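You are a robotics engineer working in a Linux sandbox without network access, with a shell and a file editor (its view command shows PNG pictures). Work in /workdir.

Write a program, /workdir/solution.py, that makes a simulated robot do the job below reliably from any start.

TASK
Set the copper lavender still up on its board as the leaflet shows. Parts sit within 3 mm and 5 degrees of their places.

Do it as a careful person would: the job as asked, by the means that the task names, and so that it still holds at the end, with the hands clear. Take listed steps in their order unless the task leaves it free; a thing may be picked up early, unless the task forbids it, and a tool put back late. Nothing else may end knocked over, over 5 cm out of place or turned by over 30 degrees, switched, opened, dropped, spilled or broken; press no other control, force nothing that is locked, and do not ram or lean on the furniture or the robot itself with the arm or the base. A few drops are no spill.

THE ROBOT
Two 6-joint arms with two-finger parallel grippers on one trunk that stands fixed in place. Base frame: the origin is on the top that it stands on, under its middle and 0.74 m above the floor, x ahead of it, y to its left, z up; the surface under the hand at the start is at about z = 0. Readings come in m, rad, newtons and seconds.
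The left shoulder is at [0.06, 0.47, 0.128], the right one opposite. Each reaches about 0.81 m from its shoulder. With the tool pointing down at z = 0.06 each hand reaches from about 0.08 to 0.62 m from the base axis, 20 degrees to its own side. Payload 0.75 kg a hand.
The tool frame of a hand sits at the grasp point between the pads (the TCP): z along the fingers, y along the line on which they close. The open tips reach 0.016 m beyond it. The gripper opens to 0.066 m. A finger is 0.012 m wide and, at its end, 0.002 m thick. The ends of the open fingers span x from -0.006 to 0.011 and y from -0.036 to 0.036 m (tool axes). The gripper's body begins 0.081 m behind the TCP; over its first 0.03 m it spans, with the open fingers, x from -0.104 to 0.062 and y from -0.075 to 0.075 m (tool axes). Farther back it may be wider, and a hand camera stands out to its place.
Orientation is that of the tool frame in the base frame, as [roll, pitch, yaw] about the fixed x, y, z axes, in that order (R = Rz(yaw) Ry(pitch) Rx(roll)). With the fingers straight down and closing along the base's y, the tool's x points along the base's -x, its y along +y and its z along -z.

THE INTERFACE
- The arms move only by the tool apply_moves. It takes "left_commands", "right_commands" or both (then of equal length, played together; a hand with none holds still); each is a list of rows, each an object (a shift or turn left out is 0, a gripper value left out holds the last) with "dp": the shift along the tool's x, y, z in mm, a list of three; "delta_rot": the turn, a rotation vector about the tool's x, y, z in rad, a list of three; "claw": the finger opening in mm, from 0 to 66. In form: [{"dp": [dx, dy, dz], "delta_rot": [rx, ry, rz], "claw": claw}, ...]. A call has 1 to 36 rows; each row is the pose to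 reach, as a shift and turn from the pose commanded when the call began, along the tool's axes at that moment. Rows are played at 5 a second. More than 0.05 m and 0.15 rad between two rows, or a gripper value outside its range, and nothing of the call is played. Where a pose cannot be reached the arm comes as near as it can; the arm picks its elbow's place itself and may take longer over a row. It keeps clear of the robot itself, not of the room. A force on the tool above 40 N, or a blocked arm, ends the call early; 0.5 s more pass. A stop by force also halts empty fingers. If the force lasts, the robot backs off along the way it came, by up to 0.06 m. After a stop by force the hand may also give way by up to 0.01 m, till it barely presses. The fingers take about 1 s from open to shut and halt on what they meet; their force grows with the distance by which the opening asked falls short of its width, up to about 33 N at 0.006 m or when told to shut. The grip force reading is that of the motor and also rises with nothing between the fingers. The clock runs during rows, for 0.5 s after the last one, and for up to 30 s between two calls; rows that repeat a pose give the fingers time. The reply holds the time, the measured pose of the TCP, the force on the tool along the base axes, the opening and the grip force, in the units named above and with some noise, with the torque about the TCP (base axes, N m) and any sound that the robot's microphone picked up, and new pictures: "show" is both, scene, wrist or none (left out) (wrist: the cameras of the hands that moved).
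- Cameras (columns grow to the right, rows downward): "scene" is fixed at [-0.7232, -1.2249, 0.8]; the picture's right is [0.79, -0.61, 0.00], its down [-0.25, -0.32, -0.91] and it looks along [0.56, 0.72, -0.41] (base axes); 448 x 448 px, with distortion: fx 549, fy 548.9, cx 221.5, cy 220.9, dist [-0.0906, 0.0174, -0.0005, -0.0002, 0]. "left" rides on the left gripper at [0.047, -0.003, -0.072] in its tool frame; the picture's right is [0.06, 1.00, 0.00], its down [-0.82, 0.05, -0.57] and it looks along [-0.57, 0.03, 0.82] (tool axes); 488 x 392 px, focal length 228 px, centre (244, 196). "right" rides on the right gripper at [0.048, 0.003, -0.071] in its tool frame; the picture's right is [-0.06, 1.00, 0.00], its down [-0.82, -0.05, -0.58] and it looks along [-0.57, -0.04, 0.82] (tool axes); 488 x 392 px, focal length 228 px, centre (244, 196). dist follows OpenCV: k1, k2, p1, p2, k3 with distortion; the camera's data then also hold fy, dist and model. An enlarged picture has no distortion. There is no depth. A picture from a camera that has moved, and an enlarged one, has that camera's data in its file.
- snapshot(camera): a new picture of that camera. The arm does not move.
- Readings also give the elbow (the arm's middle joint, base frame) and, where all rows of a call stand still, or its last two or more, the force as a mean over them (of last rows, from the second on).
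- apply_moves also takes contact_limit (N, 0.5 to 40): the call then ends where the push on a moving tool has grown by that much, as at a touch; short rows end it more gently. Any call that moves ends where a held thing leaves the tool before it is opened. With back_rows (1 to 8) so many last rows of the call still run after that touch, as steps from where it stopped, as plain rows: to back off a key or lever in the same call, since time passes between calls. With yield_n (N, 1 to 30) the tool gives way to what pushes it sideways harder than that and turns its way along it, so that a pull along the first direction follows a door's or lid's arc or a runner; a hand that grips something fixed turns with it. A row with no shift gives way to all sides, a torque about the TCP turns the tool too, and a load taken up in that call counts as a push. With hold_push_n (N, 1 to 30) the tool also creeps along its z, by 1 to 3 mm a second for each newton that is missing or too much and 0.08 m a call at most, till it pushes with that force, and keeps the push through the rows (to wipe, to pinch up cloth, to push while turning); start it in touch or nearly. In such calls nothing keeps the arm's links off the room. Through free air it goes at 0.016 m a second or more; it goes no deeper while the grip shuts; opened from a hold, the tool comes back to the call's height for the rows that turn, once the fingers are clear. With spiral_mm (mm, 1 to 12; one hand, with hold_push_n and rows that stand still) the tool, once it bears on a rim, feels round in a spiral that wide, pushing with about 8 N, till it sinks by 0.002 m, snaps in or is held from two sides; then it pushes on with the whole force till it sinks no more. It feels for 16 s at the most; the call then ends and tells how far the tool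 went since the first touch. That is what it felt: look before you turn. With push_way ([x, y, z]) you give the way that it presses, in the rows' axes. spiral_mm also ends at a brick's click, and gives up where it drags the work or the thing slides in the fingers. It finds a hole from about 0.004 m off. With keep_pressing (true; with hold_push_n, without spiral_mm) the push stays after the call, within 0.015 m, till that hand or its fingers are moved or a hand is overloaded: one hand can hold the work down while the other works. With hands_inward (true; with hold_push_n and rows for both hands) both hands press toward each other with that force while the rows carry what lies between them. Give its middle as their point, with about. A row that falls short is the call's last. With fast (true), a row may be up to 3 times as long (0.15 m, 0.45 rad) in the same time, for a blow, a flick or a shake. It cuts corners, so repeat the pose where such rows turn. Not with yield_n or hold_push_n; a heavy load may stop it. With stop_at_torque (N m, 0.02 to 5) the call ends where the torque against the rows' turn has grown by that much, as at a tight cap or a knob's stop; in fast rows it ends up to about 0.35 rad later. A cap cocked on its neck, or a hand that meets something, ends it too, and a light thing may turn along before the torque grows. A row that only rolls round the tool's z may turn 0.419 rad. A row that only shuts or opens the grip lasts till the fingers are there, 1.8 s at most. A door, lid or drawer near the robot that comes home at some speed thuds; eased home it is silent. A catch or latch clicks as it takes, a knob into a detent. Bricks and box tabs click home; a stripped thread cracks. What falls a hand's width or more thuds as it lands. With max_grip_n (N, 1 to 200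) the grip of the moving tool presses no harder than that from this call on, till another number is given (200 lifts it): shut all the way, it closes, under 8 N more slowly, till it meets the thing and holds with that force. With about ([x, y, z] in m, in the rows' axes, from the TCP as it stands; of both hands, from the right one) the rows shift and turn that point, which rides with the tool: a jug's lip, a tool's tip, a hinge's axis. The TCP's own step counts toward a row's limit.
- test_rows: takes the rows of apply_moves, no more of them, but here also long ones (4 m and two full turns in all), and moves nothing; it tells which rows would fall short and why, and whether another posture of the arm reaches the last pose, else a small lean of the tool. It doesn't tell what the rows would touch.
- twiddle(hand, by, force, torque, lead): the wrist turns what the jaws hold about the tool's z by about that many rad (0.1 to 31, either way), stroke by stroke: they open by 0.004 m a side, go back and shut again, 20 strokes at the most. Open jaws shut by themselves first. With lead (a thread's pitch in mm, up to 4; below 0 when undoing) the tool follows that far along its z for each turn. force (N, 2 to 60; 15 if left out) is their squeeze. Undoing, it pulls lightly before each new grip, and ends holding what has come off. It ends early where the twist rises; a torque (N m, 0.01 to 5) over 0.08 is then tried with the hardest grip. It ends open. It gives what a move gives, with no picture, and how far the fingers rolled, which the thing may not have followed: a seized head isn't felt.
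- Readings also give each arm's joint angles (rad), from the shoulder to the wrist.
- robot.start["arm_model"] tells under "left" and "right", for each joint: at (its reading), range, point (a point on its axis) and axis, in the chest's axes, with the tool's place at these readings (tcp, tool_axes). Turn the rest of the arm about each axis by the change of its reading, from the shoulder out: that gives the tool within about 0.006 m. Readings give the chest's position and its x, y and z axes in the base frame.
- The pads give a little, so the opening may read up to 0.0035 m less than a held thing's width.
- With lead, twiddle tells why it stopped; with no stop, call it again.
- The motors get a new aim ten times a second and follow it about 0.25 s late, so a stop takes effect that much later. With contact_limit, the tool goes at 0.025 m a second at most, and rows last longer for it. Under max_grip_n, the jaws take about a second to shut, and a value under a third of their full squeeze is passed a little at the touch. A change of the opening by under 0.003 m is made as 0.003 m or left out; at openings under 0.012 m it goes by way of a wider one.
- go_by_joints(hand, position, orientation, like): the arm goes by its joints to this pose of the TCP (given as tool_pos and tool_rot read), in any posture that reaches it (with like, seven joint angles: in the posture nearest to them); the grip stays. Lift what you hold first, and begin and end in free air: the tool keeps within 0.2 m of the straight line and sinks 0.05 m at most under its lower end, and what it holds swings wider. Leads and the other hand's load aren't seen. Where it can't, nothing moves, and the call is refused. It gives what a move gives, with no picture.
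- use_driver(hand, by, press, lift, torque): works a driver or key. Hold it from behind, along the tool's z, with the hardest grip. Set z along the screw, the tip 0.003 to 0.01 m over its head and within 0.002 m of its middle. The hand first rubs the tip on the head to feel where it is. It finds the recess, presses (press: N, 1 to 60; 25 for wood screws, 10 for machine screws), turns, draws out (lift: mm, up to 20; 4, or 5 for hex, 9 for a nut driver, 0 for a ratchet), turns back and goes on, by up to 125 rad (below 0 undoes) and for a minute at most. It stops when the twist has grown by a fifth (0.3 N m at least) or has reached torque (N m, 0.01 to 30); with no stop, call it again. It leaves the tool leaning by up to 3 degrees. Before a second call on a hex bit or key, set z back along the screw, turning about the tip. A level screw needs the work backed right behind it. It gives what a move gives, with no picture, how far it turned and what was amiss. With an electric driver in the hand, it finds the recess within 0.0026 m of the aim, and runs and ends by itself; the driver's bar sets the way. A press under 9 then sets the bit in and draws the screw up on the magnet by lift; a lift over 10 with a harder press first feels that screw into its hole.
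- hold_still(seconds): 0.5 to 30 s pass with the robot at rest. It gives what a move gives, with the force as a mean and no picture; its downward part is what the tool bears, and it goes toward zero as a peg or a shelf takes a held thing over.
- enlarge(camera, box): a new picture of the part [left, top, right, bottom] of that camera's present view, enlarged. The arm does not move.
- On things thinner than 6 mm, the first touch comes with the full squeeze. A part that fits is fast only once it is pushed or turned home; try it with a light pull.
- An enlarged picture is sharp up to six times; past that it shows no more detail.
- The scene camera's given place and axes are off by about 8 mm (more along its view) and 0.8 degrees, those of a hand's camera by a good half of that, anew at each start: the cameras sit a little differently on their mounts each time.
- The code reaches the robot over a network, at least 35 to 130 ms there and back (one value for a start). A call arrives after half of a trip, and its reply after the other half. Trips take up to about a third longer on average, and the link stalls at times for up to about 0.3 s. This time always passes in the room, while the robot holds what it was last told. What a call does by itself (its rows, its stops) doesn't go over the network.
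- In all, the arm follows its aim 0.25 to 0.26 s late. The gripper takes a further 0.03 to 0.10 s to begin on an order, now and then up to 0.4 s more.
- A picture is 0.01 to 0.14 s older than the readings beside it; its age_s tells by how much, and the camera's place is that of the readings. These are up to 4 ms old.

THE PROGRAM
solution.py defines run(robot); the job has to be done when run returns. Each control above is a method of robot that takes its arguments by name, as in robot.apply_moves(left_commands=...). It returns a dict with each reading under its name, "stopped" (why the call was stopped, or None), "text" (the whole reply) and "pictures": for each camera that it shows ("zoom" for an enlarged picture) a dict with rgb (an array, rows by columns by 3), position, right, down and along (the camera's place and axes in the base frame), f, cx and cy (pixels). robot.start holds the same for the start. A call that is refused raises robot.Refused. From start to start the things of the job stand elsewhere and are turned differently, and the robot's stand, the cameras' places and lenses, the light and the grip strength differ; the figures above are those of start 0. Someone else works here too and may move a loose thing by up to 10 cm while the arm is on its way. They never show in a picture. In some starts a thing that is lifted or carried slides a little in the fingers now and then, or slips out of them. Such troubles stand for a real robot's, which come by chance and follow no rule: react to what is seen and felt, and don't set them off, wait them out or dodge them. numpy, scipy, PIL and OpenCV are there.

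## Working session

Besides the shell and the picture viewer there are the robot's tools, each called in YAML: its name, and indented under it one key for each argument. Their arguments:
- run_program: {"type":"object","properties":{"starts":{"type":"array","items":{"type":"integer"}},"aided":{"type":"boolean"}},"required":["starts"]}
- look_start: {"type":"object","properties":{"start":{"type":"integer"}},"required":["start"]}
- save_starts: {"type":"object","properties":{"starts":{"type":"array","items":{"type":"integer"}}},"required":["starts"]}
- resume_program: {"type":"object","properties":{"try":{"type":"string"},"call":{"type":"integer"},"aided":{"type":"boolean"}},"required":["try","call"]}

Start 0 reads:
time_s: 0.0
left_tool_pos: [0.3288, 0.1326, 0.2413]
left_tool_rot: [3.131, -0.007, 3.14]
left_force: [-1.0, 0.7, -1.0]
left_torque: [-0.03, -0.03, -0.01]
left_gripper_width: 0.066
left_grip_force: 0.0
left_joint angles: [0.899, 0.265, 0.0, 1.175, 0.0, 1.716, 0.895]
left_elbow: [0.145, 0.3629, 0.4021]
right_tool_pos: [0.2934, -0.1988, 0.2857]
right_tool_rot: [-3.137, -0.007, -3.141]
right_force: [0.4, 0.1, 0.5]
right_torque: [0.04, -0.01, 0.0]
right_gripper_width: 0.066
right_grip_force: 0.0
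right_joint angles: [0.859, 0.019, 0.0, 1.354, 0.002, 1.777, 0.859]
right_elbow: [0.1031, -0.4201, 0.4269]
chest position: [-0.0001, 0.0002, 0.1279]
chest axes: [[1.0, -0.0004, 0.0], [0.0004, 1.0, 0.0], [0.0, 0.0, 1.0]]
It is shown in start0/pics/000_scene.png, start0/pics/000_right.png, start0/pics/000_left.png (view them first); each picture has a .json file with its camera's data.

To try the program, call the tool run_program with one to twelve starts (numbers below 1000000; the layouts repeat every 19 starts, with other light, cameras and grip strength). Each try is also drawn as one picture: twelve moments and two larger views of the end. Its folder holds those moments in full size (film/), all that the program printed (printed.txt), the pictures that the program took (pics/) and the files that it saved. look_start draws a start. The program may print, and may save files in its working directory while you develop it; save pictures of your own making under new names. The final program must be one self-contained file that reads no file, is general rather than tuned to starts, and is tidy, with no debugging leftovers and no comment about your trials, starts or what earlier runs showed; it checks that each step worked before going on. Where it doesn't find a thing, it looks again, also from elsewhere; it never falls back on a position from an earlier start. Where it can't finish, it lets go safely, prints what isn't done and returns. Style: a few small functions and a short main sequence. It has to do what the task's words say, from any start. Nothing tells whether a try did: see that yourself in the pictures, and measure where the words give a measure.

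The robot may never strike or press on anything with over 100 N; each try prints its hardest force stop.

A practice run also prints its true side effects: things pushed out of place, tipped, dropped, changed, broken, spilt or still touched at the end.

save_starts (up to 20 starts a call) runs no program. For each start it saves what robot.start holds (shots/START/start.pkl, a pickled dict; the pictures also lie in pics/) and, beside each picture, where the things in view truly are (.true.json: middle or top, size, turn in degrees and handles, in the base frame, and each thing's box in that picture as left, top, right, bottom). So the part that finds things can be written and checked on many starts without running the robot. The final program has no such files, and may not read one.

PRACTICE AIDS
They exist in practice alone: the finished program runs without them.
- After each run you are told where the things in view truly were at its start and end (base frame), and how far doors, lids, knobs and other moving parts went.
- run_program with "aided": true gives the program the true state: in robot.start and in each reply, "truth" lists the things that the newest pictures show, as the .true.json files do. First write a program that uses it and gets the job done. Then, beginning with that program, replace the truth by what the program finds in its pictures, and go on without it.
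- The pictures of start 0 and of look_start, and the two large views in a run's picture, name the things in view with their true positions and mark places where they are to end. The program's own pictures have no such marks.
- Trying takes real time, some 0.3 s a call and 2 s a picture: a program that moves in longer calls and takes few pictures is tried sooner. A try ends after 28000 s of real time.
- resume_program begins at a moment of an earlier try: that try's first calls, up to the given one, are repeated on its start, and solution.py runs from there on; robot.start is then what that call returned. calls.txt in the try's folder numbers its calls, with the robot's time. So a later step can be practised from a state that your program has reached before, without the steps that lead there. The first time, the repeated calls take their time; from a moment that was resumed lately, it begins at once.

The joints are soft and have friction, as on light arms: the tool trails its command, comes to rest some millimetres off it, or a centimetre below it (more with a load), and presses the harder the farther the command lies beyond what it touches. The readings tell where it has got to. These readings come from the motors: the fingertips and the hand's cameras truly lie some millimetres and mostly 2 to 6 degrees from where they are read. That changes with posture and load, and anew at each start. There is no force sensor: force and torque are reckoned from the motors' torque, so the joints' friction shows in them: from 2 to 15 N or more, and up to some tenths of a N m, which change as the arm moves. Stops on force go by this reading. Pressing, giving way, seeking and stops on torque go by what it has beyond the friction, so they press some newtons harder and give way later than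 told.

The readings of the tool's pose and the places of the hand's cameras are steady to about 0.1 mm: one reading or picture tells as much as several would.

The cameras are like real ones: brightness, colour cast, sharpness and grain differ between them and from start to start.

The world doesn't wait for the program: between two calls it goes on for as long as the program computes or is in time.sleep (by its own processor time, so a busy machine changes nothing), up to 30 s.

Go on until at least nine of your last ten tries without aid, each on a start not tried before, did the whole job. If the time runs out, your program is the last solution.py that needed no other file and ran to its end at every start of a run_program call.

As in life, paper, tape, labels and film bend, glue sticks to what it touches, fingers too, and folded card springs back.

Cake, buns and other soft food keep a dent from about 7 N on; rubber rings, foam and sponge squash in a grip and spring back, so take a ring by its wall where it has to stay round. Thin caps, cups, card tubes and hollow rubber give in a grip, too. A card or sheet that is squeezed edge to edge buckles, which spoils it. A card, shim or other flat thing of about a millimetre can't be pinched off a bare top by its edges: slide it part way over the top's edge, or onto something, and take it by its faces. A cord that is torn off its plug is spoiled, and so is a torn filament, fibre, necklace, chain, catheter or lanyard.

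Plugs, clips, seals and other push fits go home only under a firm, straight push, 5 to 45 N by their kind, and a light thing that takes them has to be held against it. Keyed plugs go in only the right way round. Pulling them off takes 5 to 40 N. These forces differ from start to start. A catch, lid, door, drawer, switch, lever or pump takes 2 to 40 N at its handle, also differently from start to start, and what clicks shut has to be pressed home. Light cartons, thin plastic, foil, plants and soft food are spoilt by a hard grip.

```bash
cd /workdir && ls -laR . | head -50 && cat start0/pics/*.json
```

```text
.:
total 16
drwxr-xr-x  4 agent agent 4096 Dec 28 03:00 .
drwxr-xr-x 22 root  root  4096 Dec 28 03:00 ..
drwxr-xr-x  2 agent agent 4096 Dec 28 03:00 pics
drwxr-xr-x  3 agent agent 4096 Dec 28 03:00 start0

./pics:
total 8
drwxr-xr-x 2 agent agent 4096 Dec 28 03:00 .
drwxr-xr-x 4 agent agent 4096 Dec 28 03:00 ..

./start0:
total 12
drwxr-xr-x 3 agent agent 4096 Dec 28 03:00 .
drwxr-xr-x 4 agent agent 4096 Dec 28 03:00 ..
drwxr-xr-x 2 agent agent 4096 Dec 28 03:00 pics

./start0/pics:
total 928
drwxr-xr-x 2 agent agent   4096 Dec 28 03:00 .
drwxr-xr-x 3 agent agent   4096 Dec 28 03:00 ..
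-rw-r--r-- 1 agent agent    196 Jan  1  1970 000_left.json
-rw-r--r-- 1 agent agent 299445 Jan  1  1970 000_left.png
-rw-r--r-- 1 agent agent    200 Jan  1  1970 000_right.json
-rw-r--r-- 1 agent agent 283563 Jan  1  1970 000_right.png
-rw-r--r-- 1 agent agent    277 Jan  1  1970 000_scene.json
-rw-r--r-- 1 agent agent 338780 Jan  1  1970 000_scene.png
{"position": [0.2821, 0.1284, 0.3127], "right": [-0.0572, 0.9983, 0.0112], "down": [0.821, 0.0407, 0.5695], "along": [0.5681, 0.0417, -0.822], "f": 228.4, "cx": 244.0, "cy": 196.0, "age_s": 0.031}{"position": [0.2464, -0.1957, 0.358], "right": [0.0606, 0.9982, -0.0058], "down": [0.8205, -0.0465, 0.5696], "along": [0.5683, -0.0393, -0.8219], "f": 228.4, "cx": 244.0, "cy": 196.0, "age_s": 0.038}{"position": [-0.7232, -1.2249, 0.8], "right": [0.7904, -0.6126, 0.0], "down": [-0.2501, -0.3227, -0.9129], "along": [0.5592, 0.7215, -0.4083], "f": 549.0, "cx": 221.5, "cy": 220.9, "fy": 548.9, "dist": [-0.0906, 0.0174, -0.0005, -0.0002, 0], "model": "radial", "age_s": 0.084}
```

View /workdir/start0/pics/000_scene.png

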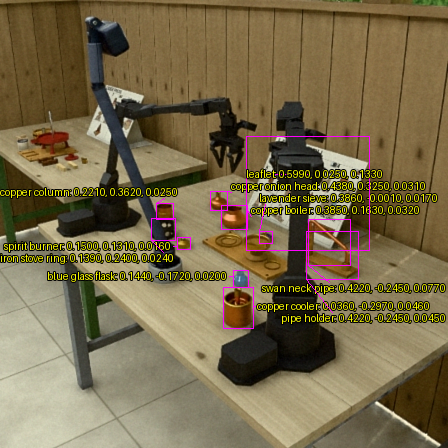

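View /workdir/start0/pics/000_right.png

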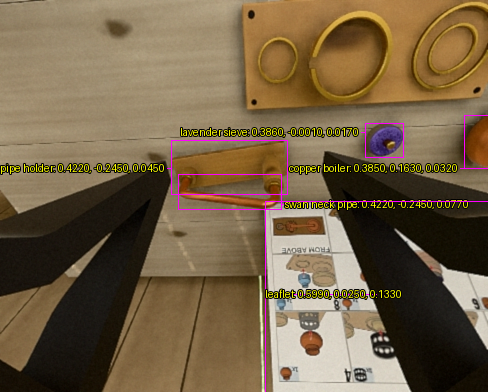

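View /workdir/start0/pics/000_left.png

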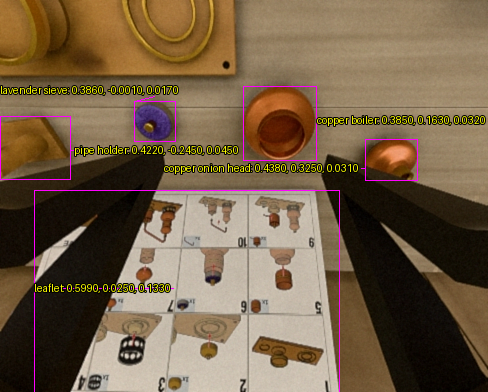

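save_starts:
  starts: [0,1,2,3,4,5,6,7,8,9,10,11,12,13,14,15,16,17,18]

```text
shots/0: start.pkl, pics/000_scene.true.json, pics/000_right.true.json, pics/000_left.true.json
shots/1: start.pkl, pics/000_scene.true.json, pics/000_right.true.json, pics/000_left.true.json
shots/2: start.pkl, pics/000_scene.true.json, pics/000_right.true.json, pics/000_left.true.json
shots/3: start.pkl, pics/000_scene.true.json, pics/000_right.true.json, pics/000_left.true.json
shots/4: start.pkl, pics/000_scene.true.json, pics/000_right.true.json, pics/000_left.true.json
shots/5: start.pkl, pics/000_scene.true.json, pics/000_right.true.json, pics/000_left.true.json
shots/6: start.pkl, pics/000_scene.true.json, pics/000_right.true.json, pics/000_left.true.json
shots/7: start.pkl, pics/000_scene.true.json, pics/000_right.true.json, pics/000_left.true.json
shots/8: start.pkl, pics/000_scene.true.json, pics/000_right.true.json, pics/000_left.true.json
shots/9: start.pkl, pics/000_scene.true.json, pics/000_right.true.json, pics/000_left.true.json
shots/10: start.pkl, pics/000_scene.true.json, pics/000_right.true.json, pics/000_left.true.json
shots/11: start.pkl, pics/000_scene.true.json, pics/000_right.true.json, pics/000_left.true.json
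shots/12: start.pkl, pics/000_scene.true.json, pics/000_right.true.json, pics/000_left.true.json
shots/13: start.pkl, pics/000_scene.true.json, pics/000_right.true.json, pics/000_left.true.json
shots/14: start.pkl, pics/000_scene.true.json, pics/000_right.true.json, pics/000_left.true.json
shots/15: start.pkl, pics/000_scene.true.json, pics/000_right.true.json, pics/000_left.true.json
shots/16: start.pkl, pics/000_scene.true.json, pics/000_right.true.json, pics/000_left.true.json
shots/17: start.pkl, pics/000_scene.true.json, pics/000_right.true.json, pics/000_left.true.json
shots/18: start.pkl, pics/000_scene.true.json, pics/000_right.true.json, pics/000_left.true.json
```

look_start:
  start: 1

```text
time_s: 0.0
left_tool_pos: [0.3592, 0.2949, 0.2793]
left_tool_rot: [3.134, -0.007, -3.142]
left_force: [0.1, -0.8, 0.9]
left_torque: [0.0, -0.01, 0.01]
left_gripper_width: 0.0659
left_grip_force: 0.0
left_joint angles: [0.531, -0.023, 0.0, 1.428, -0.002, 1.747, 0.531]
left_elbow: [0.1059, 0.4428, 0.429]
right_tool_pos: [0.2898, -0.0132, 0.2396]
right_tool_rot: [-3.128, -0.007, 3.141]
right_force: [-1.1, -0.8, -1.0]
right_torque: [0.07, -0.02, -0.01]
right_gripper_width: 0.0659
right_grip_force: 0.0
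right_joint angles: [1.105, 0.712, 0.0, 0.435, 0.0, 2.011, 1.103]
right_elbow: [0.1679, -0.2548, 0.3162]
chest position: [0.0, -0.0001, 0.1279]
chest axes: [[1.0, -0.0004, 0.0], [0.0004, 1.0, 0.0], [0.0, 0.0, 1.0]]
pictures: runs/002_start1/pics/000_scene.png, runs/002_start1/pics/000_right.png, runs/002_start1/pics/000_left.png
```

```bash
cd /workdir && cat shots/0/pics/000_scene.true.json; echo; cat shots/0/pics/000_left.true.json; echo; ls shots/0/pics runs/*; python3 -c "
import pickle,pprint
d=pickle.load(open('shots/0/start.pkl','rb'))
for k,v in d.items():
    if k=='pictures':
        for c,p in v.items(): print(c,{a:(b if a!='rgb' else b.shape) for a,b in p.items()})
    else: print(k, v)
"; nproc; free -g; python3 -c "import cv2,scipy,numpy;print(cv2.__version__,scipy.__version__,numpy.__version__)"; pip list 2>/dev/null
```

```text
{"time_s": 0.0, "things": [{"name": "spirit burner", "centre": [0.15, 0.131, 0.016], "size": [0.044, 0.044, 0.031], "yaw": -56.0, "tilt": 0, "foot_top_z": [0.0, 0.031], "box": [177, 237, 190, 249]}, {"name": "iron stove ring", "centre": [0.139, 0.24, 0.024], "size": [0.08, 0.08, 0.048], "yaw": 81.0, "tilt": 0, "foot_top_z": [0.0, 0.048], "box": [151, 218, 175, 240]}, {"name": "copper boiler", "centre": [0.385, 0.163, 0.032], "size": [0.092, 0.092, 0.064], "yaw": -178.0, "tilt": 0, "foot_top_z": [0.0, 0.064], "box": [221, 205, 247, 229]}, {"name": "copper column", "centre": [0.221, 0.362, 0.025], "size": [0.057, 0.057, 0.05], "yaw": -93.0, "tilt": 0, "foot_top_z": [0.0, 0.05], "box": [156, 203, 173, 219]}, {"name": "lavender sieve", "centre": [0.386, -0.001, 0.017], "size": [0.049, 0.049, 0.034], "yaw": -153.0, "tilt": 0, "foot_top_z": [0.0, 0.034], "box": [259, 231, 272, 243]}, {"name": "copper onion head", "centre": [0.438, 0.325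, 0.031], "size": [0.065, 0.065, 0.062], "yaw": -102.0, "tilt": 0, "foot_top_z": [0.0, 0.062], "box": [210, 191, 227, 210]}, {"name": "blue glass flask", "centre": [0.144, -0.172, 0.02], "size": [0.042, 0.042, 0.039], "yaw": -168.0, "tilt": 0, "foot_top_z": [0.0, 0.039], "box": [233, 270, 248, 287]}, {"name": "copper cooler", "centre": [0.036, -0.297, 0.046], "size": [0.111, 0.07, 0.093], "yaw": 45.0, "tilt": 0, "foot_top_z": [-0.001, 0.093], "box": [223, 287, 253, 328]}, {"name": "swan neck pipe", "centre": [0.422, -0.245, 0.077], "size": [0.158, 0.018, 0.118], "yaw": -83.0, "tilt": 0, "foot_top_z": [0.018, 0.136], "box": [308, 219, 350, 265]}, {"name": "pipe holder", "centre": [0.422, -0.245, 0.045], "size": [0.19, 0.06, 0.089], "yaw": -83.0, "tilt": 0, "foot_top_z": [0.0, 0.089], "box": [306, 231, 358, 279]}, {"name": "leaflet", "centre": [0.599, 0.025, 0.133], "size": [0.42, 0.193, 0.265], "yaw": -89.0, "tilt": 0, "foot_top_z": [0.0, 0.265], "box": [246, 136, 369, 250]}]}
{"time_s": 0.0, "things": [{"name": "spirit burner", "centre": [0.15, 0.131, 0.016], "size": [0.044, 0.044, 0.031], "yaw": -56.0, "tilt": 0, "foot_top_z": [0.0, 0.031]}, {"name": "iron stove ring", "centre": [0.139, 0.24, 0.024], "size": [0.08, 0.08, 0.048], "yaw": 81.0, "tilt": 0, "foot_top_z": [0.0, 0.048]}, {"name": "copper boiler", "centre": [0.385, 0.163, 0.032], "size": [0.092, 0.092, 0.064], "yaw": -178.0, "tilt": 0, "foot_top_z": [0.0, 0.064], "box": [243, 86, 316, 160]}, {"name": "copper column", "centre": [0.221, 0.362, 0.025], "size": [0.057, 0.057, 0.05], "yaw": -93.0, "tilt": 0, "foot_top_z": [0.0, 0.05]}, {"name": "lavender sieve", "centre": [0.386, -0.001, 0.017], "size": [0.049, 0.049, 0.034], "yaw": -153.0, "tilt": 0, "foot_top_z": [0.0, 0.034], "box": [134, 101, 175, 141]}, {"name":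 "copper onion head", "centre": [0.438, 0.325, 0.031], "size": [0.065, 0.065, 0.062], "yaw": -102.0, "tilt": 0, "foot_top_z": [0.0, 0.062], "box": [365, 139, 417, 180]}, {"name": "blue glass flask", "centre": [0.144, -0.172, 0.02], "size": [0.042, 0.042, 0.039], "yaw": -168.0, "tilt": 0, "foot_top_z": [0.0, 0.039]}, {"name": "copper cooler", "centre": [0.036, -0.297, 0.046], "size": [0.111, 0.07, 0.093], "yaw": 45.0, "tilt": 0, "foot_top_z": [-0.001, 0.093]}, {"name": "swan neck pipe", "centre": [0.422, -0.245, 0.077], "size": [0.158, 0.018, 0.118], "yaw": -83.0, "tilt": 0, "foot_top_z": [0.018, 0.136]}, {"name": "pipe holder", "centre": [0.422, -0.245, 0.045], "size": [0.19, 0.06, 0.089], "yaw": -83.0, "tilt": 0, "foot_top_z": [0.0, 0.089], "box": [0, 116, 70, 179]}, {"name": "leaflet", "centre": [0.599, 0.025, 0.133], "size": [0.42, 0.193, 0.265], "yaw": -89.0, "tilt": 0, "foot_top_z": [0.0, 0.265], "box": [34, 190, 339, 392]}]}
runs/002_start1:
pics

shots/0/pics:
000_left.json
000_left.png
000_left.true.json
000_right.json
000_right.png
000_right.true.json
000_scene.json
000_scene.png
000_scene.true.json
stopped None
text time_s: 0.0
left_tool_pos: [0.3288, 0.1326, 0.2413]
left_tool_rot: [3.131, -0.007, 3.14]
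left_force: [-1.0, 0.7, -1.0]
left_torque: [-0.03, -0.03, -0.01]
left_gripper_width: 0.066
left_grip_force: 0.0
left_joint angles: [0.899, 0.265, 0.0, 1.175, 0.0, 1.716, 0.895]
left_elbow: [0.145, 0.3629, 0.4021]
right_tool_pos: [0.2934, -0.1988, 0.2857]
right_tool_rot: [-3.137, -0.007, -3.141]
right_force: [0.4, 0.1, 0.5]
right_torque: [0.04, -0.01, 0.0]
right_gripper_width: 0.066
right_grip_force: 0.0
right_joint angles: [0.859, 0.019, 0.0, 1.354, 0.002, 1.777, 0.859]
right_elbow: [0.1031, -0.4201, 0.4269]
chest position: [-0.0001, 0.0002, 0.1279]
chest axes: [[1.0, -0.0004, 0.0], [0.0004, 1.0, 0.0], [0.0, 0.0, 1.0]]
time_s 0.0
left_tool_pos [0.3288, 0.1326, 0.2413]
left_tool_rot [3.131, -0.007, 3.14]
left_force [-1.0, 0.7, -1.0]
left_torque [-0.03, -0.03, -0.01]
left_gripper_width 0.066
left_grip_force 0.0
left_joint angles [0.899, 0.265, 0.0, 1.175, 0.0, 1.716, 0.895]
left_elbow [0.145, 0.3629, 0.4021]
right_tool_pos [0.2934, -0.1988, 0.2857]
right_tool_rot [-3.137, -0.007, -3.141]
right_force [0.4, 0.1, 0.5]
right_torque [0.04, -0.01, 0.0]
right_gripper_width 0.066
right_grip_force 0.0
right_joint angles [0.859, 0.019, 0.0, 1.354, 0.002, 1.777, 0.859]
right_elbow [0.1031, -0.4201, 0.4269]
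chest position [-0.0001, 0.0002, 0.1279]
chest axes [[1.0, -0.0004, 0.0], [0.0004, 1.0, 0.0], [0.0, 0.0, 1.0]]
scene {'position': array([-0.7232, -1.2249,  0.8   ]), 'right': array([ 0.7904, -0.6126,  0.    ]), 'down': array([-0.2501, -0.3227, -0.9129]), 'along': array([ 0.5592,  0.7215, -0.4083]), 'f': 549.0, 'cx': 221.5, 'cy': 220.9, 'fy': 548.9, 'dist': array([-0.0906,  0.0174, -0.0005, -0.0002,  0.    ]), 'model': 'radial', 'age_s': 0.084, 'rgb': (448, 448, 3)}
right {'position': array([ 0.2464, -0.1957,  0.358 ]), 'right': array([ 0.0606,  0.9982, -0.0058]), 'down': array([ 0.8205, -0.0465,  0.5696]), 'along': array([ 0.5683, -0.0393, -0.8219]), 'f': 228.4, 'cx': 244.0, 'cy': 196.0, 'age_s': 0.038, 'rgb': (392, 488, 3)}
left {'position': array([0.2821, 0.1284, 0.3127]), 'right': array([-0.0572,  0.9983,  0.0112]), 'down': array([0.821 , 0.0407, 0.5695]), 'along': array([ 0.5681,  0.0417, -0.822 ]), 'f': 228.4, 'cx': 244.0, 'cy': 196.0, 'age_s': 0.031, 'rgb': (392, 488, 3)}
arm_model {'left': {'at': [0.89832, 0.26581, 0.0, 1.17373, -0.00017, 1.71496, 0.89605], 'range': [[-3.05433, 3.05433], [-1.81514, 1.22173], [0.0, 0.0], [0.03491, 3.10669], [-3.05433, 3.05433], [-1.8326, 2.19911], [-3.05433, 3.05433]], 'point': [[0.06, 0.47, -0.048], [0.06, 0.47, 0.0], [0.06, 0.47, 0.0], [0.1449, 0.3634, 0.2738], [0.2684, 0.2083, 0.3], [0.3302, 0.1307, 0.3131], [0.3293, 0.1318, 0.2083]], 'axis': [[0.0, 0.0, -1.0], [0.7823, 0.6229, 0.0], [0.0, 0.0, 0.0], [0.7823, 0.6229, 0.0], [-0.6175, 0.7756, -0.1308], [0.7823, 0.6229, 0.0002], [0.0079, -0.0103, 0.9999]], 'slides': [False, False, False, False, False, False, False], 'tcp': [0.3286, 0.1327, 0.1133], 'tool_axes': [[-1.0, 0.0015, 0.0072], [0.0016, 0.9999, 0.0102], [-0.0072, 0.0103, -0.9999]]}, 'right': {'at': [0.85905, 0.01972, 0.0, 1.35403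, 0.00175, 1.77709, 0.85853], 'range': [[-3.05433, 3.05433], [-1.81514, 1.22173], [0.0, 0.0], [0.03491, 3.10669], [-3.05433, 3.05433], [-1.8326, 2.19911], [-3.05433, 3.05433]], 'point': [[0.06, -0.47, -0.048], [0.06, -0.47, 0.0], [0.06, -0.47, 0.0], [0.1028, -0.4204, 0.2988], [0.2309, -0.2719, 0.3379], [0.2949, -0.1976, 0.3575], [0.2941, -0.1982, 0.2528]], 'axis': [[0.0, 0.0, 1.0], [-0.7573, 0.6531, 0.0], [0.0, 0.0, 0.0], [-0.7573, 0.6531, 0.0], [0.6405, 0.7426, 0.1957], [-0.7575, 0.6528, 0.0017], [-0.0073, -0.0059, -1.0]], 'slides': [False, False, False, False, False, False, False], 'tcp': [0.2935, -0.1988, 0.1578], 'tool_axes': [[-1.0, -0.0002, 0.0065], [-0.0002, 1.0, -0.0059], [-0.0065, -0.0059, -1.0]]}}
2
               total        used        free      shared  buff/cache   available
Mem:               3           0           3           0           0           3
Swap:              0           0           0
4.12.0 1.16.1 2.3.5
```

View /workdir/runs/002_start1/pics/000_scene.png

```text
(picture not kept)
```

```bash
cd /workdir && mkdir -p dev view && cat > dev/mont.py <<'E'
import pickle,numpy as np,cv2,json
for cam in ['scene','left','right']:
    ims=[]
    for s in range(19):
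        d=pickle.load(open(f'shots/{s}/start.pkl','rb'))
        im=d['pictures'][cam]['rgb'][:,:,::-1].copy()
        cv2.putText(im,str(s),(5,25),0,0.9,(0,0,255),2)
        ims.append(im)
        if cam=='scene':
            p=d['pictures'][cam]
            print(s,im.shape,p['position'],p['along'],p['f'],d['left_tool_pos'],d['right_tool_pos'],d['chest position'], d['pictures']['left']['f'], d['arm_model']['left']['point'][1])
    ims.append(ims[0]*0)
    for k in range(2):
        rows=[np.hstack(ims[k*12+r*4:k*12+r*4+4]) for r in range(3 if k==0 else 2)]
        cv2.imwrite(f'view/m_{cam}{k}.png',np.vstack(rows))
for s in range(19):
    t=json.load(open(f'shots/{s}/pics/000_scene.true.json'))['things']
    print(s,' | '.join(f"{x['name'].split()[-1]} {x['centre'][0]:.3f},{x['centre'][1]:.3f},{x['yaw']:.0f}" for x in t))
E
python3 dev/mont.py
```

```text
0 (448, 448, 3) [-0.7232 -1.2249  0.8   ] [ 0.5592  0.7215 -0.4083] 549.0 [0.3288, 0.1326, 0.2413] [0.2934, -0.1988, 0.2857] [-0.0001, 0.0002, 0.1279] 228.4 [0.06, 0.47, 0.0]
1 (448, 448, 3) [0.0193 1.0198 0.4056] [ 0.4481 -0.8447 -0.2927] 410.6 [0.3592, 0.2949, 0.2793] [0.2898, -0.0132, 0.2396] [0.0, -0.0001, 0.1279] 228.4 [0.06, 0.47, 0.0]
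2 (448, 448, 3) [-0.5306 -0.9512  0.5731] [ 0.6193  0.7155 -0.3232] 524.3 [0.3509, 0.0537, 0.2398] [0.3135, -0.1648, 0.2424] [-0.0001, -0.0001, 0.1278] 228.4 [0.06, 0.47, 0.0]
3 (448, 448, 3) [-0.0862  1.7744  0.4613] [ 0.2277 -0.9553 -0.1887] 549.0 [0.3747, 0.4306, 0.2425] [0.2882, -0.0321, 0.2403] [0.0, 0.0001, 0.1281] 228.4 [0.06, 0.47, 0.0]
4 (448, 448, 3) [0.039  1.0196 0.4061] [ 0.1981 -0.9288 -0.3132] 410.2 [0.2463, 0.3391, 0.3681] [0.2902, -0.0078, 0.239] [-0.0, 0.0001, 0.1281] 228.4 [0.06, 0.47, 0.0]
5 (448, 448, 3) [ 0.1192 -0.841   0.4708] [ 0.221   0.9089 -0.3537] 365.9 [0.3537, 0.2239, 0.2417] [0.2826, -0.0653, 0.2672] [0.0, 0.0, 0.128] 228.4 [0.06, 0.47, 0.0]
6 (448, 448, 3) [-0.3047 -0.7138  0.5265] [ 0.5388  0.7422 -0.3985] 353.6 [0.272, 0.1012, 0.2922] [0.265, -0.1181, 0.2938] [0.0, -0.0001, 0.1282] 228.4 [0.06, 0.47, 0.0]
7 (448, 448, 3) [ 0.1627 -0.9405  0.3298] [ 0.1614  0.9585 -0.2349] 366.3 [0.2755, 0.0918, 0.2854] [0.3356, -0.1127, 0.2411] [0.0001, 0.0001, 0.1281] 228.4 [0.06, 0.47, 0.0]
8 (448, 448, 3) [-0.7245 -1.2836  0.8827] [ 0.5618  0.7209 -0.4058] 549.0 [0.3642, 0.2727, 0.2414] [0.286, -0.0499, 0.279] [-0.0001, -0.0001, 0.1281] 228.4 [0.06, 0.47, 0.0]
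9 (448, 448, 3) [-0.5383 -1.4161  0.8161] [ 0.4597  0.8001 -0.3854] 549.0 [0.3387, 0.1056, 0.2634] [0.3177, -0.1571, 0.2737] [0.0001, 0.0001, 0.1281] 228.4 [0.06, 0.47, 0.0]
10 (448, 448, 3) [0.1042 0.9307 0.4366] [ 0.231  -0.8921 -0.3884] 402.3 [0.3119, 0.1687, 0.2418] [0.337, -0.1087, 0.2415] [0.0, -0.0001, 0.128] 228.4 [0.06, 0.47, 0.0]
11 (448, 448, 3) [-0.9165 -1.1259  0.6504] [ 0.74    0.6129 -0.2769] 549.0 [0.3943, 0.6143, 0.223] [0.3192, -0.2703, 0.2427] [0.0001, 0.0, 0.1279] 228.4 [0.06, 0.47, 0.0]
12 (448, 448, 3) [-0.2075 -1.6276  0.7173] [ 0.2911  0.9034 -0.3148] 549.0 [0.3309, 0.1277, 0.2406] [0.3224, -0.1464, 0.2418] [0.0001, -0.0, 0.1281] 228.4 [0.06, 0.47, 0.0]
13 (448, 448, 3) [-0.3859 -0.5845  0.3617] [ 0.7019  0.6782 -0.2177] 391.9 [0.3419, 0.0961, 0.2407] [0.3054, -0.1804, 0.2421] [-0.0001, 0.0, 0.128] 228.4 [0.06, 0.47, 0.0]
14 (448, 448, 3) [ 0.2065 -0.8011  0.3509] [ 0.0135  0.9695 -0.2446] 409.5 [0.3227, 0.1468, 0.2421] [0.3425, -0.0896, 0.2412] [-0.0001, -0.0, 0.1279] 228.4 [0.06, 0.47, 0.0]
15 (448, 448, 3) [-0.9034 -1.0336  0.8003] [ 0.6997  0.6134 -0.3662] 549.0 [0.326, 0.1399, 0.2617] [0.335, -0.1154, 0.2411] [0.0002, 0.0002, 0.1282] 228.4 [0.06, 0.47, 0.0]
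16 (448, 448, 3) [0.1506 0.9675 0.5429] [ 0.1757 -0.8688 -0.463 ] 497.7 [0.3241, 0.3073, 0.2852] [0.2891, -0.0259, 0.2407] [0.0001, -0.0, 0.128] 228.4 [0.06, 0.47, 0.0]
17 (448, 448, 3) [-0.3475 -0.6897  0.5415] [ 0.657   0.6388 -0.4004] 395.6 [0.3373, 0.2474, 0.2422] [0.3451, -0.08, 0.2406] [0.0001, -0.0001, 0.1279] 228.4 [0.06, 0.47, 0.0]
18 (448, 448, 3) [ 0.1077 -0.9753  0.4473] [ 0.1557  0.9321 -0.3269] 492.6 [0.3226, 0.1473, 0.2697] [0.264, -0.1186, 0.2921] [0.0002, 0.0001, 0.128] 228.4 [0.06, 0.47, 0.0]
0 burner 0.150,0.131,-56 | ring 0.139,0.240,81 | boiler 0.385,0.163,-178 | column 0.221,0.362,-93 | sieve 0.386,-0.001,-153 | head 0.438,0.325,-102 | flask 0.144,-0.172,-168 | cooler 0.036,-0.297,45 | pipe 0.422,-0.245,-83 | holder 0.422,-0.245,-83 | leaflet 0.599,0.025,-89
1 burner 0.374,0.455,91 | ring 0.225,0.300,140 | boiler 0.379,0.351,102 | column 0.250,0.459,76 | sieve 0.484,0.198,77 | head 0.669,0.422,57 | flask 0.182,-0.088,-89 | cooler 0.159,0.108,40 | pipe 0.399,-0.245,-65 | holder 0.399,-0.245,-65 | leaflet 0.699,0.100,-90
2 burner 0.124,-0.054,117 | ring 0.205,0.239,22 | boiler 0.160,0.104,69 | column 0.311,0.320,-95 | sieve 0.365,0.236,-137 | head 0.415,0.473,-152 | flask 0.124,-0.178,-105 | cooler 0.574,-0.277,-36 | pipe 0.373,-0.350,-105 | leaflet 0.535,0.080,-87 | holder 0.373,-0.350,-105
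3 burner 0.278,0.543,-81 | ring 0.221,0.388,-115 | boiler 0.509,0.077,97 | column 0.486,0.483,-53 | sieve 0.255,0.162,127 | head 0.368,0.413,-35 | flask 0.198,0.046,105 | cooler 0.243,-0.084,-159 | pipe 0.463,-0.123,-106 | holder 0.463,-0.123,-106 | leaflet 0.687,0.017,-94
4 burner 0.160,0.308,-58 | ring 0.253,0.457,-19 | boiler 0.176,0.141,-85 | column 0.371,0.488,-43 | sieve 0.256,0.322,34 | head 0.408,0.387,162 | flask 0.115,0.038,-11 | cooler 0.464,0.056,91 | pipe 0.447,-0.174,-125 | holder 0.447,-0.174,-125 | leaflet 0.662,-0.007,-92
5 burner 0.224,0.341,82 | ring 0.125,0.065,178 | boiler 0.518,0.080,115 | column 0.340,0.260,99 | sieve 0.366,0.380,-54 | head 0.549,0.333,93 | flask 0.203,-0.051,-45 | cooler 0.272,-0.253,-103 | pipe 0.455,-0.292,-107 | holder 0.455,-0.292,-107
6 burner 0.106,0.217,-103 | ring 0.169,0.338,-34 | boiler 0.106,0.077,83 | column 0.408,0.056,-135 | sieve 0.385,0.255,178 | head 0.229,0.179,-138 | flask 0.116,-0.183,-20 | cooler 0.425,-0.105,65 | pipe 0.273,-0.386,-97 | holder 0.273,-0.386,-97 | leaflet 0.613,-0.041,-90
7 burner 0.299,0.313,-69 | ring 0.225,0.009,111 | boiler 0.094,0.276,152 | column 0.216,0.152,47 | sieve 0.534,0.152,39 | head 0.437,0.280,-39 | flask 0.325,-0.360,25 | cooler 0.274,-0.175,-73 | pipe 0.512,-0.301,-105 | holder 0.512,-0.301,-105 | leaflet 0.704,-0.127,-87
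8 burner 0.286,0.396,161 | ring 0.143,0.298,86 | boiler 0.376,0.212,149 | column 0.178,0.170,21 | sieve 0.448,0.352,-50 | head 0.441,-0.095,-163 | flask 0.105,-0.016,-161 | cooler 0.126,-0.195,179 | pipe 0.309,-0.381,-89 | leaflet 0.643,-0.133,-88 | holder 0.309,-0.381,-89
9 burner 0.274,0.255,25 | ring 0.039,0.229,170 | boiler 0.434,0.196,-59 | column 0.458,0.365,-96 | sieve 0.447,0.018,-25 | head 0.151,0.331,68 | flask 0.161,-0.158,-165 | cooler 0.265,-0.387,23 | pipe 0.408,-0.328,-105 | holder 0.408,-0.328,-105 | leaflet 0.634,0.007,-86
10 burner 0.421,0.444,66 | ring 0.199,0.272,-107 | boiler 0.480,0.019,-86 | column 0.340,0.360,-151 | sieve 0.251,0.161,-58 | head 0.510,0.369,-173 | flask 0.213,-0.095,157 | cooler 0.344,-0.314,-14 | pipe 0.484,-0.271,-89 | holder 0.484,-0.271,-89 | leaflet 0.669,-0.042,-97
11 burner 0.503,0.026,49 | ring 0.230,0.221,36 | boiler 0.247,0.071,-127 | column 0.532,0.273,-142 | sieve 0.506,-0.081,80 | head 0.421,0.158,100 | flask 0.538,-0.413,-139 | cooler 0.221,-0.193,173 | pipe 0.383,-0.408,-62 | holder 0.383,-0.408,-62
12 burner 0.225,0.282,4 | ring 0.097,0.164,80 | boiler 0.517,0.097,39 | column 0.366,0.268,-83 | sieve 0.594,0.261,-95 | flask 0.244,-0.260,-168 | cooler 0.192,-0.104,33 | pipe 0.490,-0.395,-120 | holder 0.490,-0.395,-120 | leaflet 0.714,-0.094,-91
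13 burner 0.151,0.103,-8 | ring 0.317,0.480,-38 | boiler 0.483,0.019,-33 | column 0.313,0.286,72 | sieve 0.238,0.019,86 | head 0.216,0.349,118 | flask 0.407,-0.205,-143 | cooler 0.252,-0.285,101 | pipe 0.508,-0.252,-91 | holder 0.508,-0.252,-91 | leaflet 0.683,0.031,-89
14 burner 0.328,0.348,118 | ring 0.120,0.188,88 | boiler 0.161,0.021,-87 | column 0.298,0.478,-31 | sieve 0.374,0.228,19 | head 0.183,0.324,-98 | flask 0.241,-0.243,-128 | cooler 0.086,-0.153,90 | pipe 0.380,-0.266,-114 | holder 0.380,-0.266,-114 | leaflet 0.619,0.122,-83
15 burner 0.232,-0.019,6 | ring 0.180,0.346,-10 | boiler 0.199,0.187,-29 | column 0.301,0.307,31 | sieve 0.524,0.063,-37 | head 0.461,0.366,-132 | flask 0.122,-0.034,126 | cooler 0.349,-0.177,21 | pipe 0.488,-0.258,-103 | holder 0.488,-0.258,-103 | leaflet 0.694,0.072,-91
16 burner 0.204,0.265,-144 | ring 0.159,0.123,124 | boiler 0.345,0.480,-53 | column 0.047,0.170,18 | sieve 0.349,0.300,-107 | head 0.443,0.298,-94 | flask 0.401,-0.175,173 | cooler 0.172,-0.066,-40 | pipe 0.493,-0.196,-85 | holder 0.493,-0.196,-85 | leaflet 0.668,0.041,-92
17 burner 0.195,0.040,-90 | ring 0.082,0.279,-98 | boiler 0.265,0.249,10 | column 0.454,0.225,67 | sieve 0.350,0.398,-73 | head 0.539,0.338,-105 | flask 0.221,-0.031,-76 | cooler 0.310,-0.404,-54 | pipe 0.422,-0.355,-90 | leaflet 0.582,-0.084,-86 | holder 0.422,-0.355,-90
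18 burner 0.447,0.102,-131 | ring 0.136,0.053,152 | boiler 0.144,0.286,54 | column 0.464,0.009,116 | sieve 0.448,0.310,-125 | head 0.568,0.335,173 | flask 0.240,-0.274,-171 | cooler 0.286,-0.369,-155 | pipe 0.426,-0.270,-74 | holder 0.426,-0.270,-74 | leaflet 0.639,-0.019,-88
```

View /workdir/view/m_scene0.png

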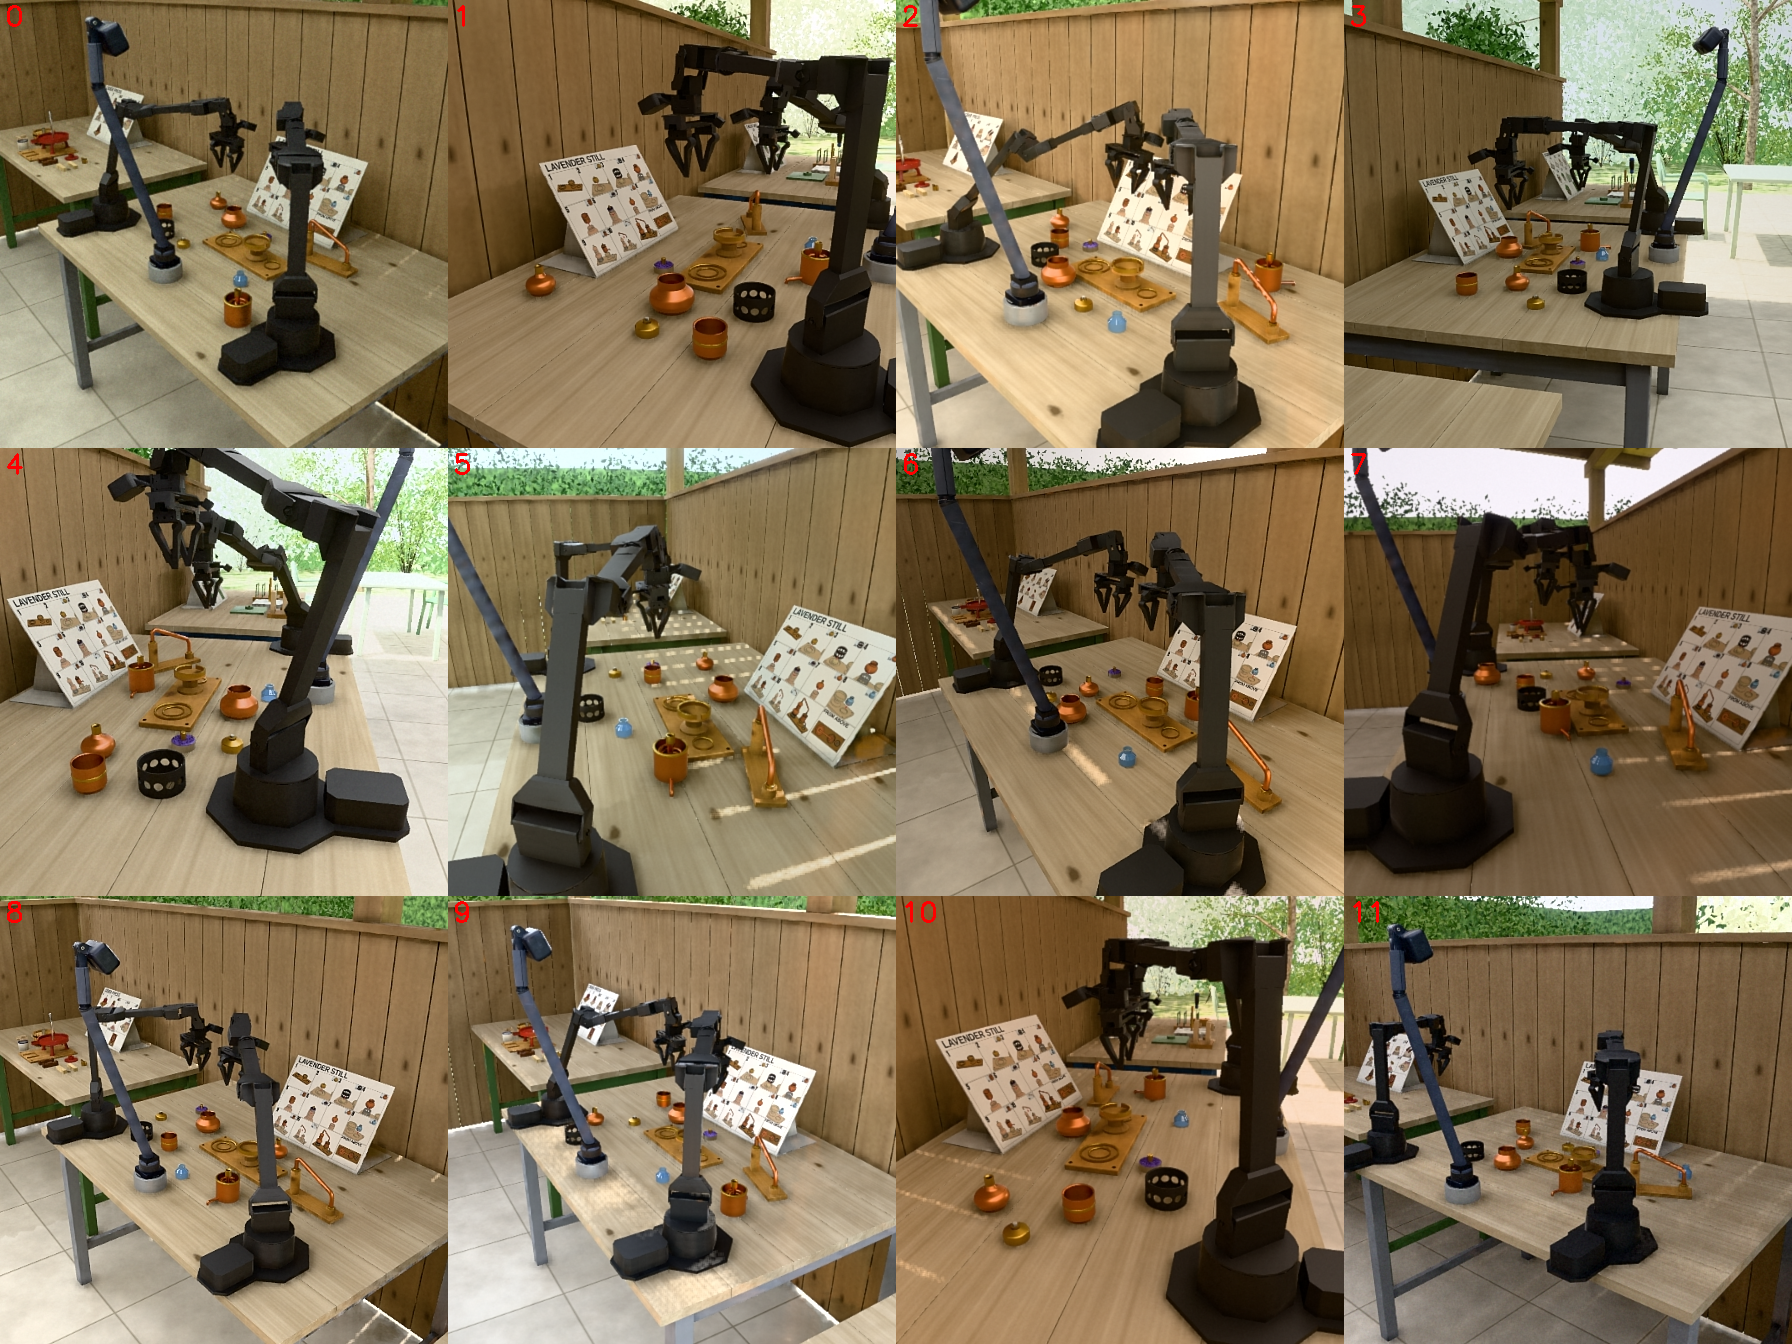

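View /workdir/view/m_left0.png

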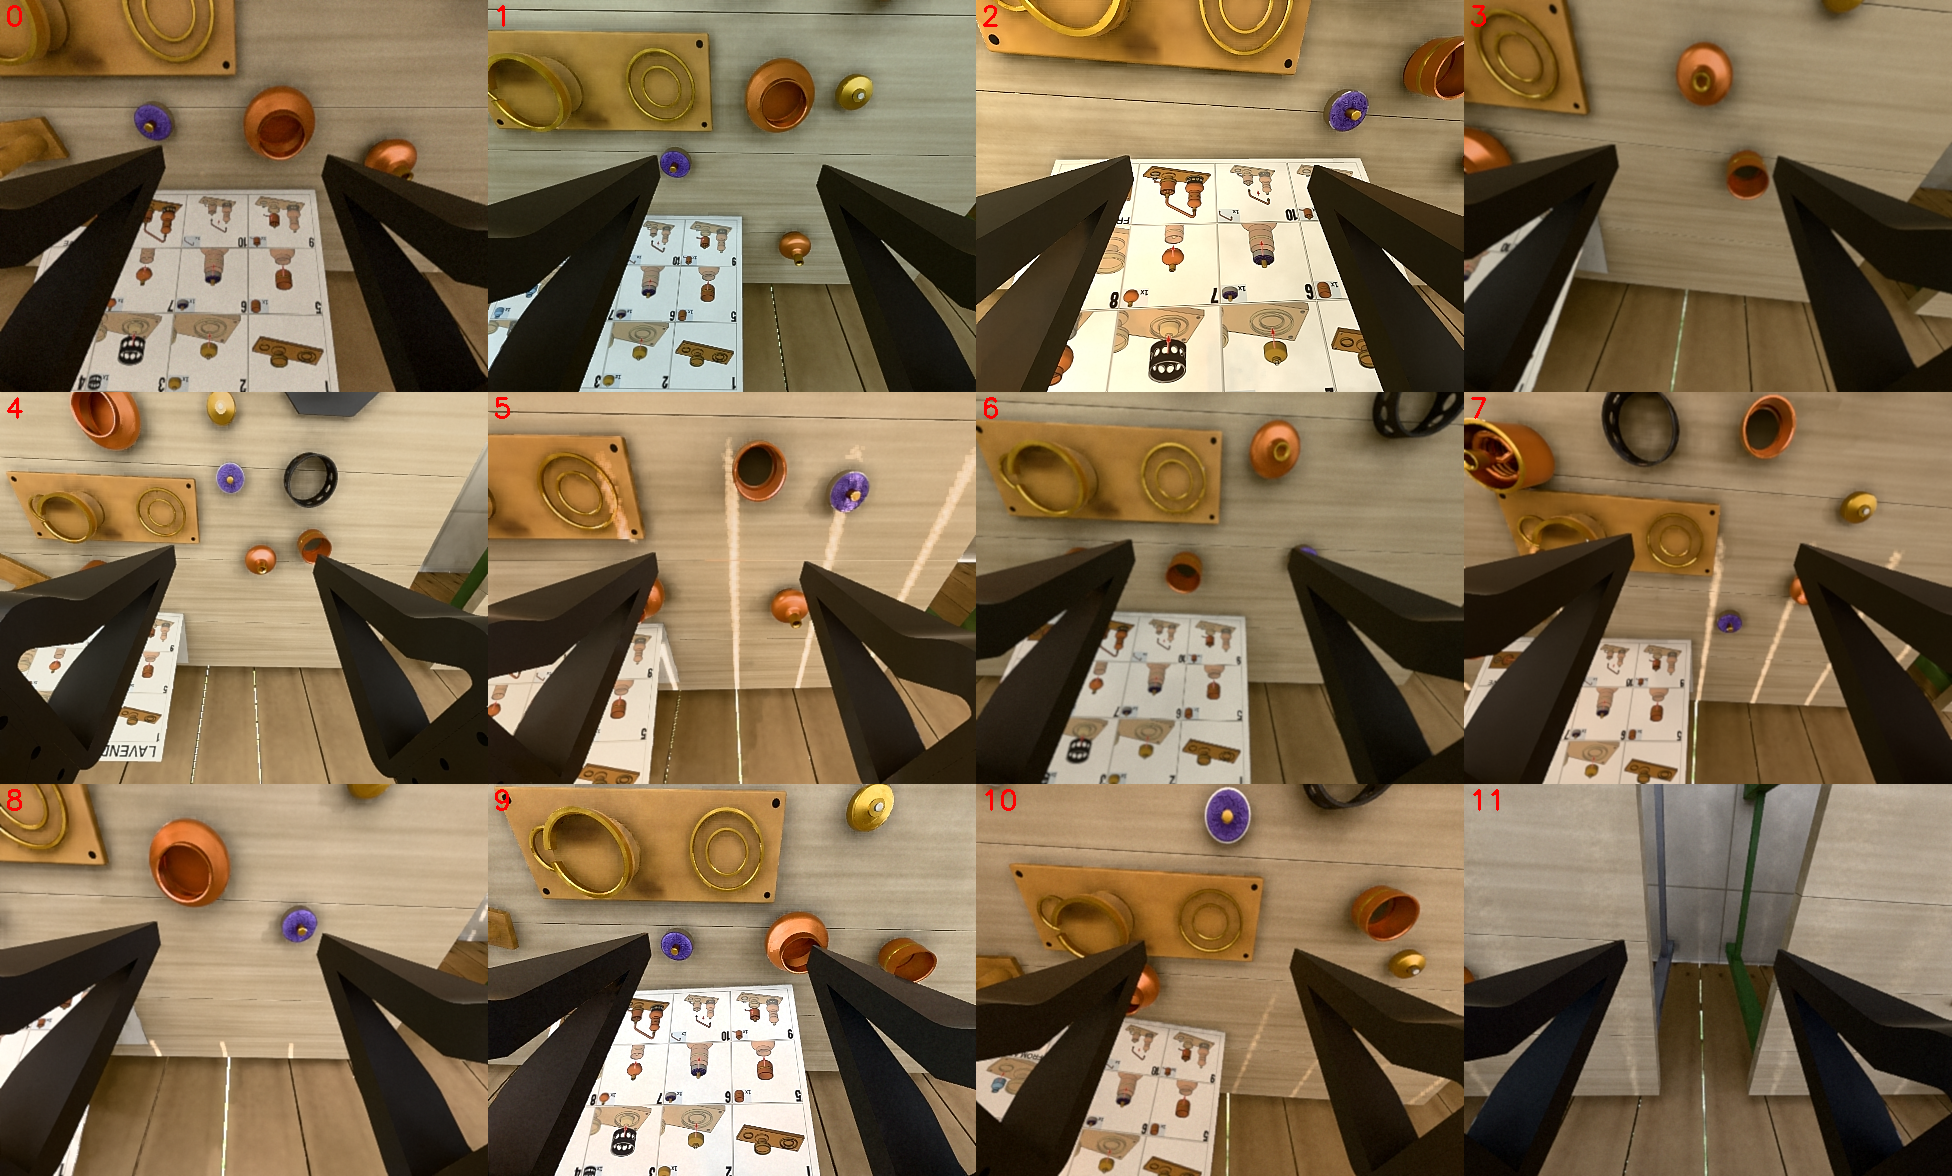

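```bash
cd /workdir && cat > solution.py <<'E'
import numpy as np, pickle
from PIL import Image
def run(robot):
    print(robot.start.keys())
    print(robot.start.get('truth'))
    k=0
    for cam,box in [('left',[70,150,250,294]),('left',[200,150,380,294]),('left',[60,260,240,392]),('left',[200,260,380,392]),('scene',[200,160,330,290]),('right',[150,150,330,294])]:
        r=robot.enlarge(camera=cam,box=box)
        z=r['pictures']['zoom']
        print(r['text'])
        print({a:(b if a!='rgb' else b.shape) for a,b in z.items()})
    r=robot.go_by_joints(hand='left',position=[0.30,0.08,0.25],orientation=[np.pi,0.7,np.pi])
    print(r['text'])
    r=robot.snapshot(camera='left')
    for box in [[100,0,388,230],[120,60,250,164],[230,60,360,164]]:
        r=robot.enlarge(camera='left',box=box)
E
```

```text
(no output)
```

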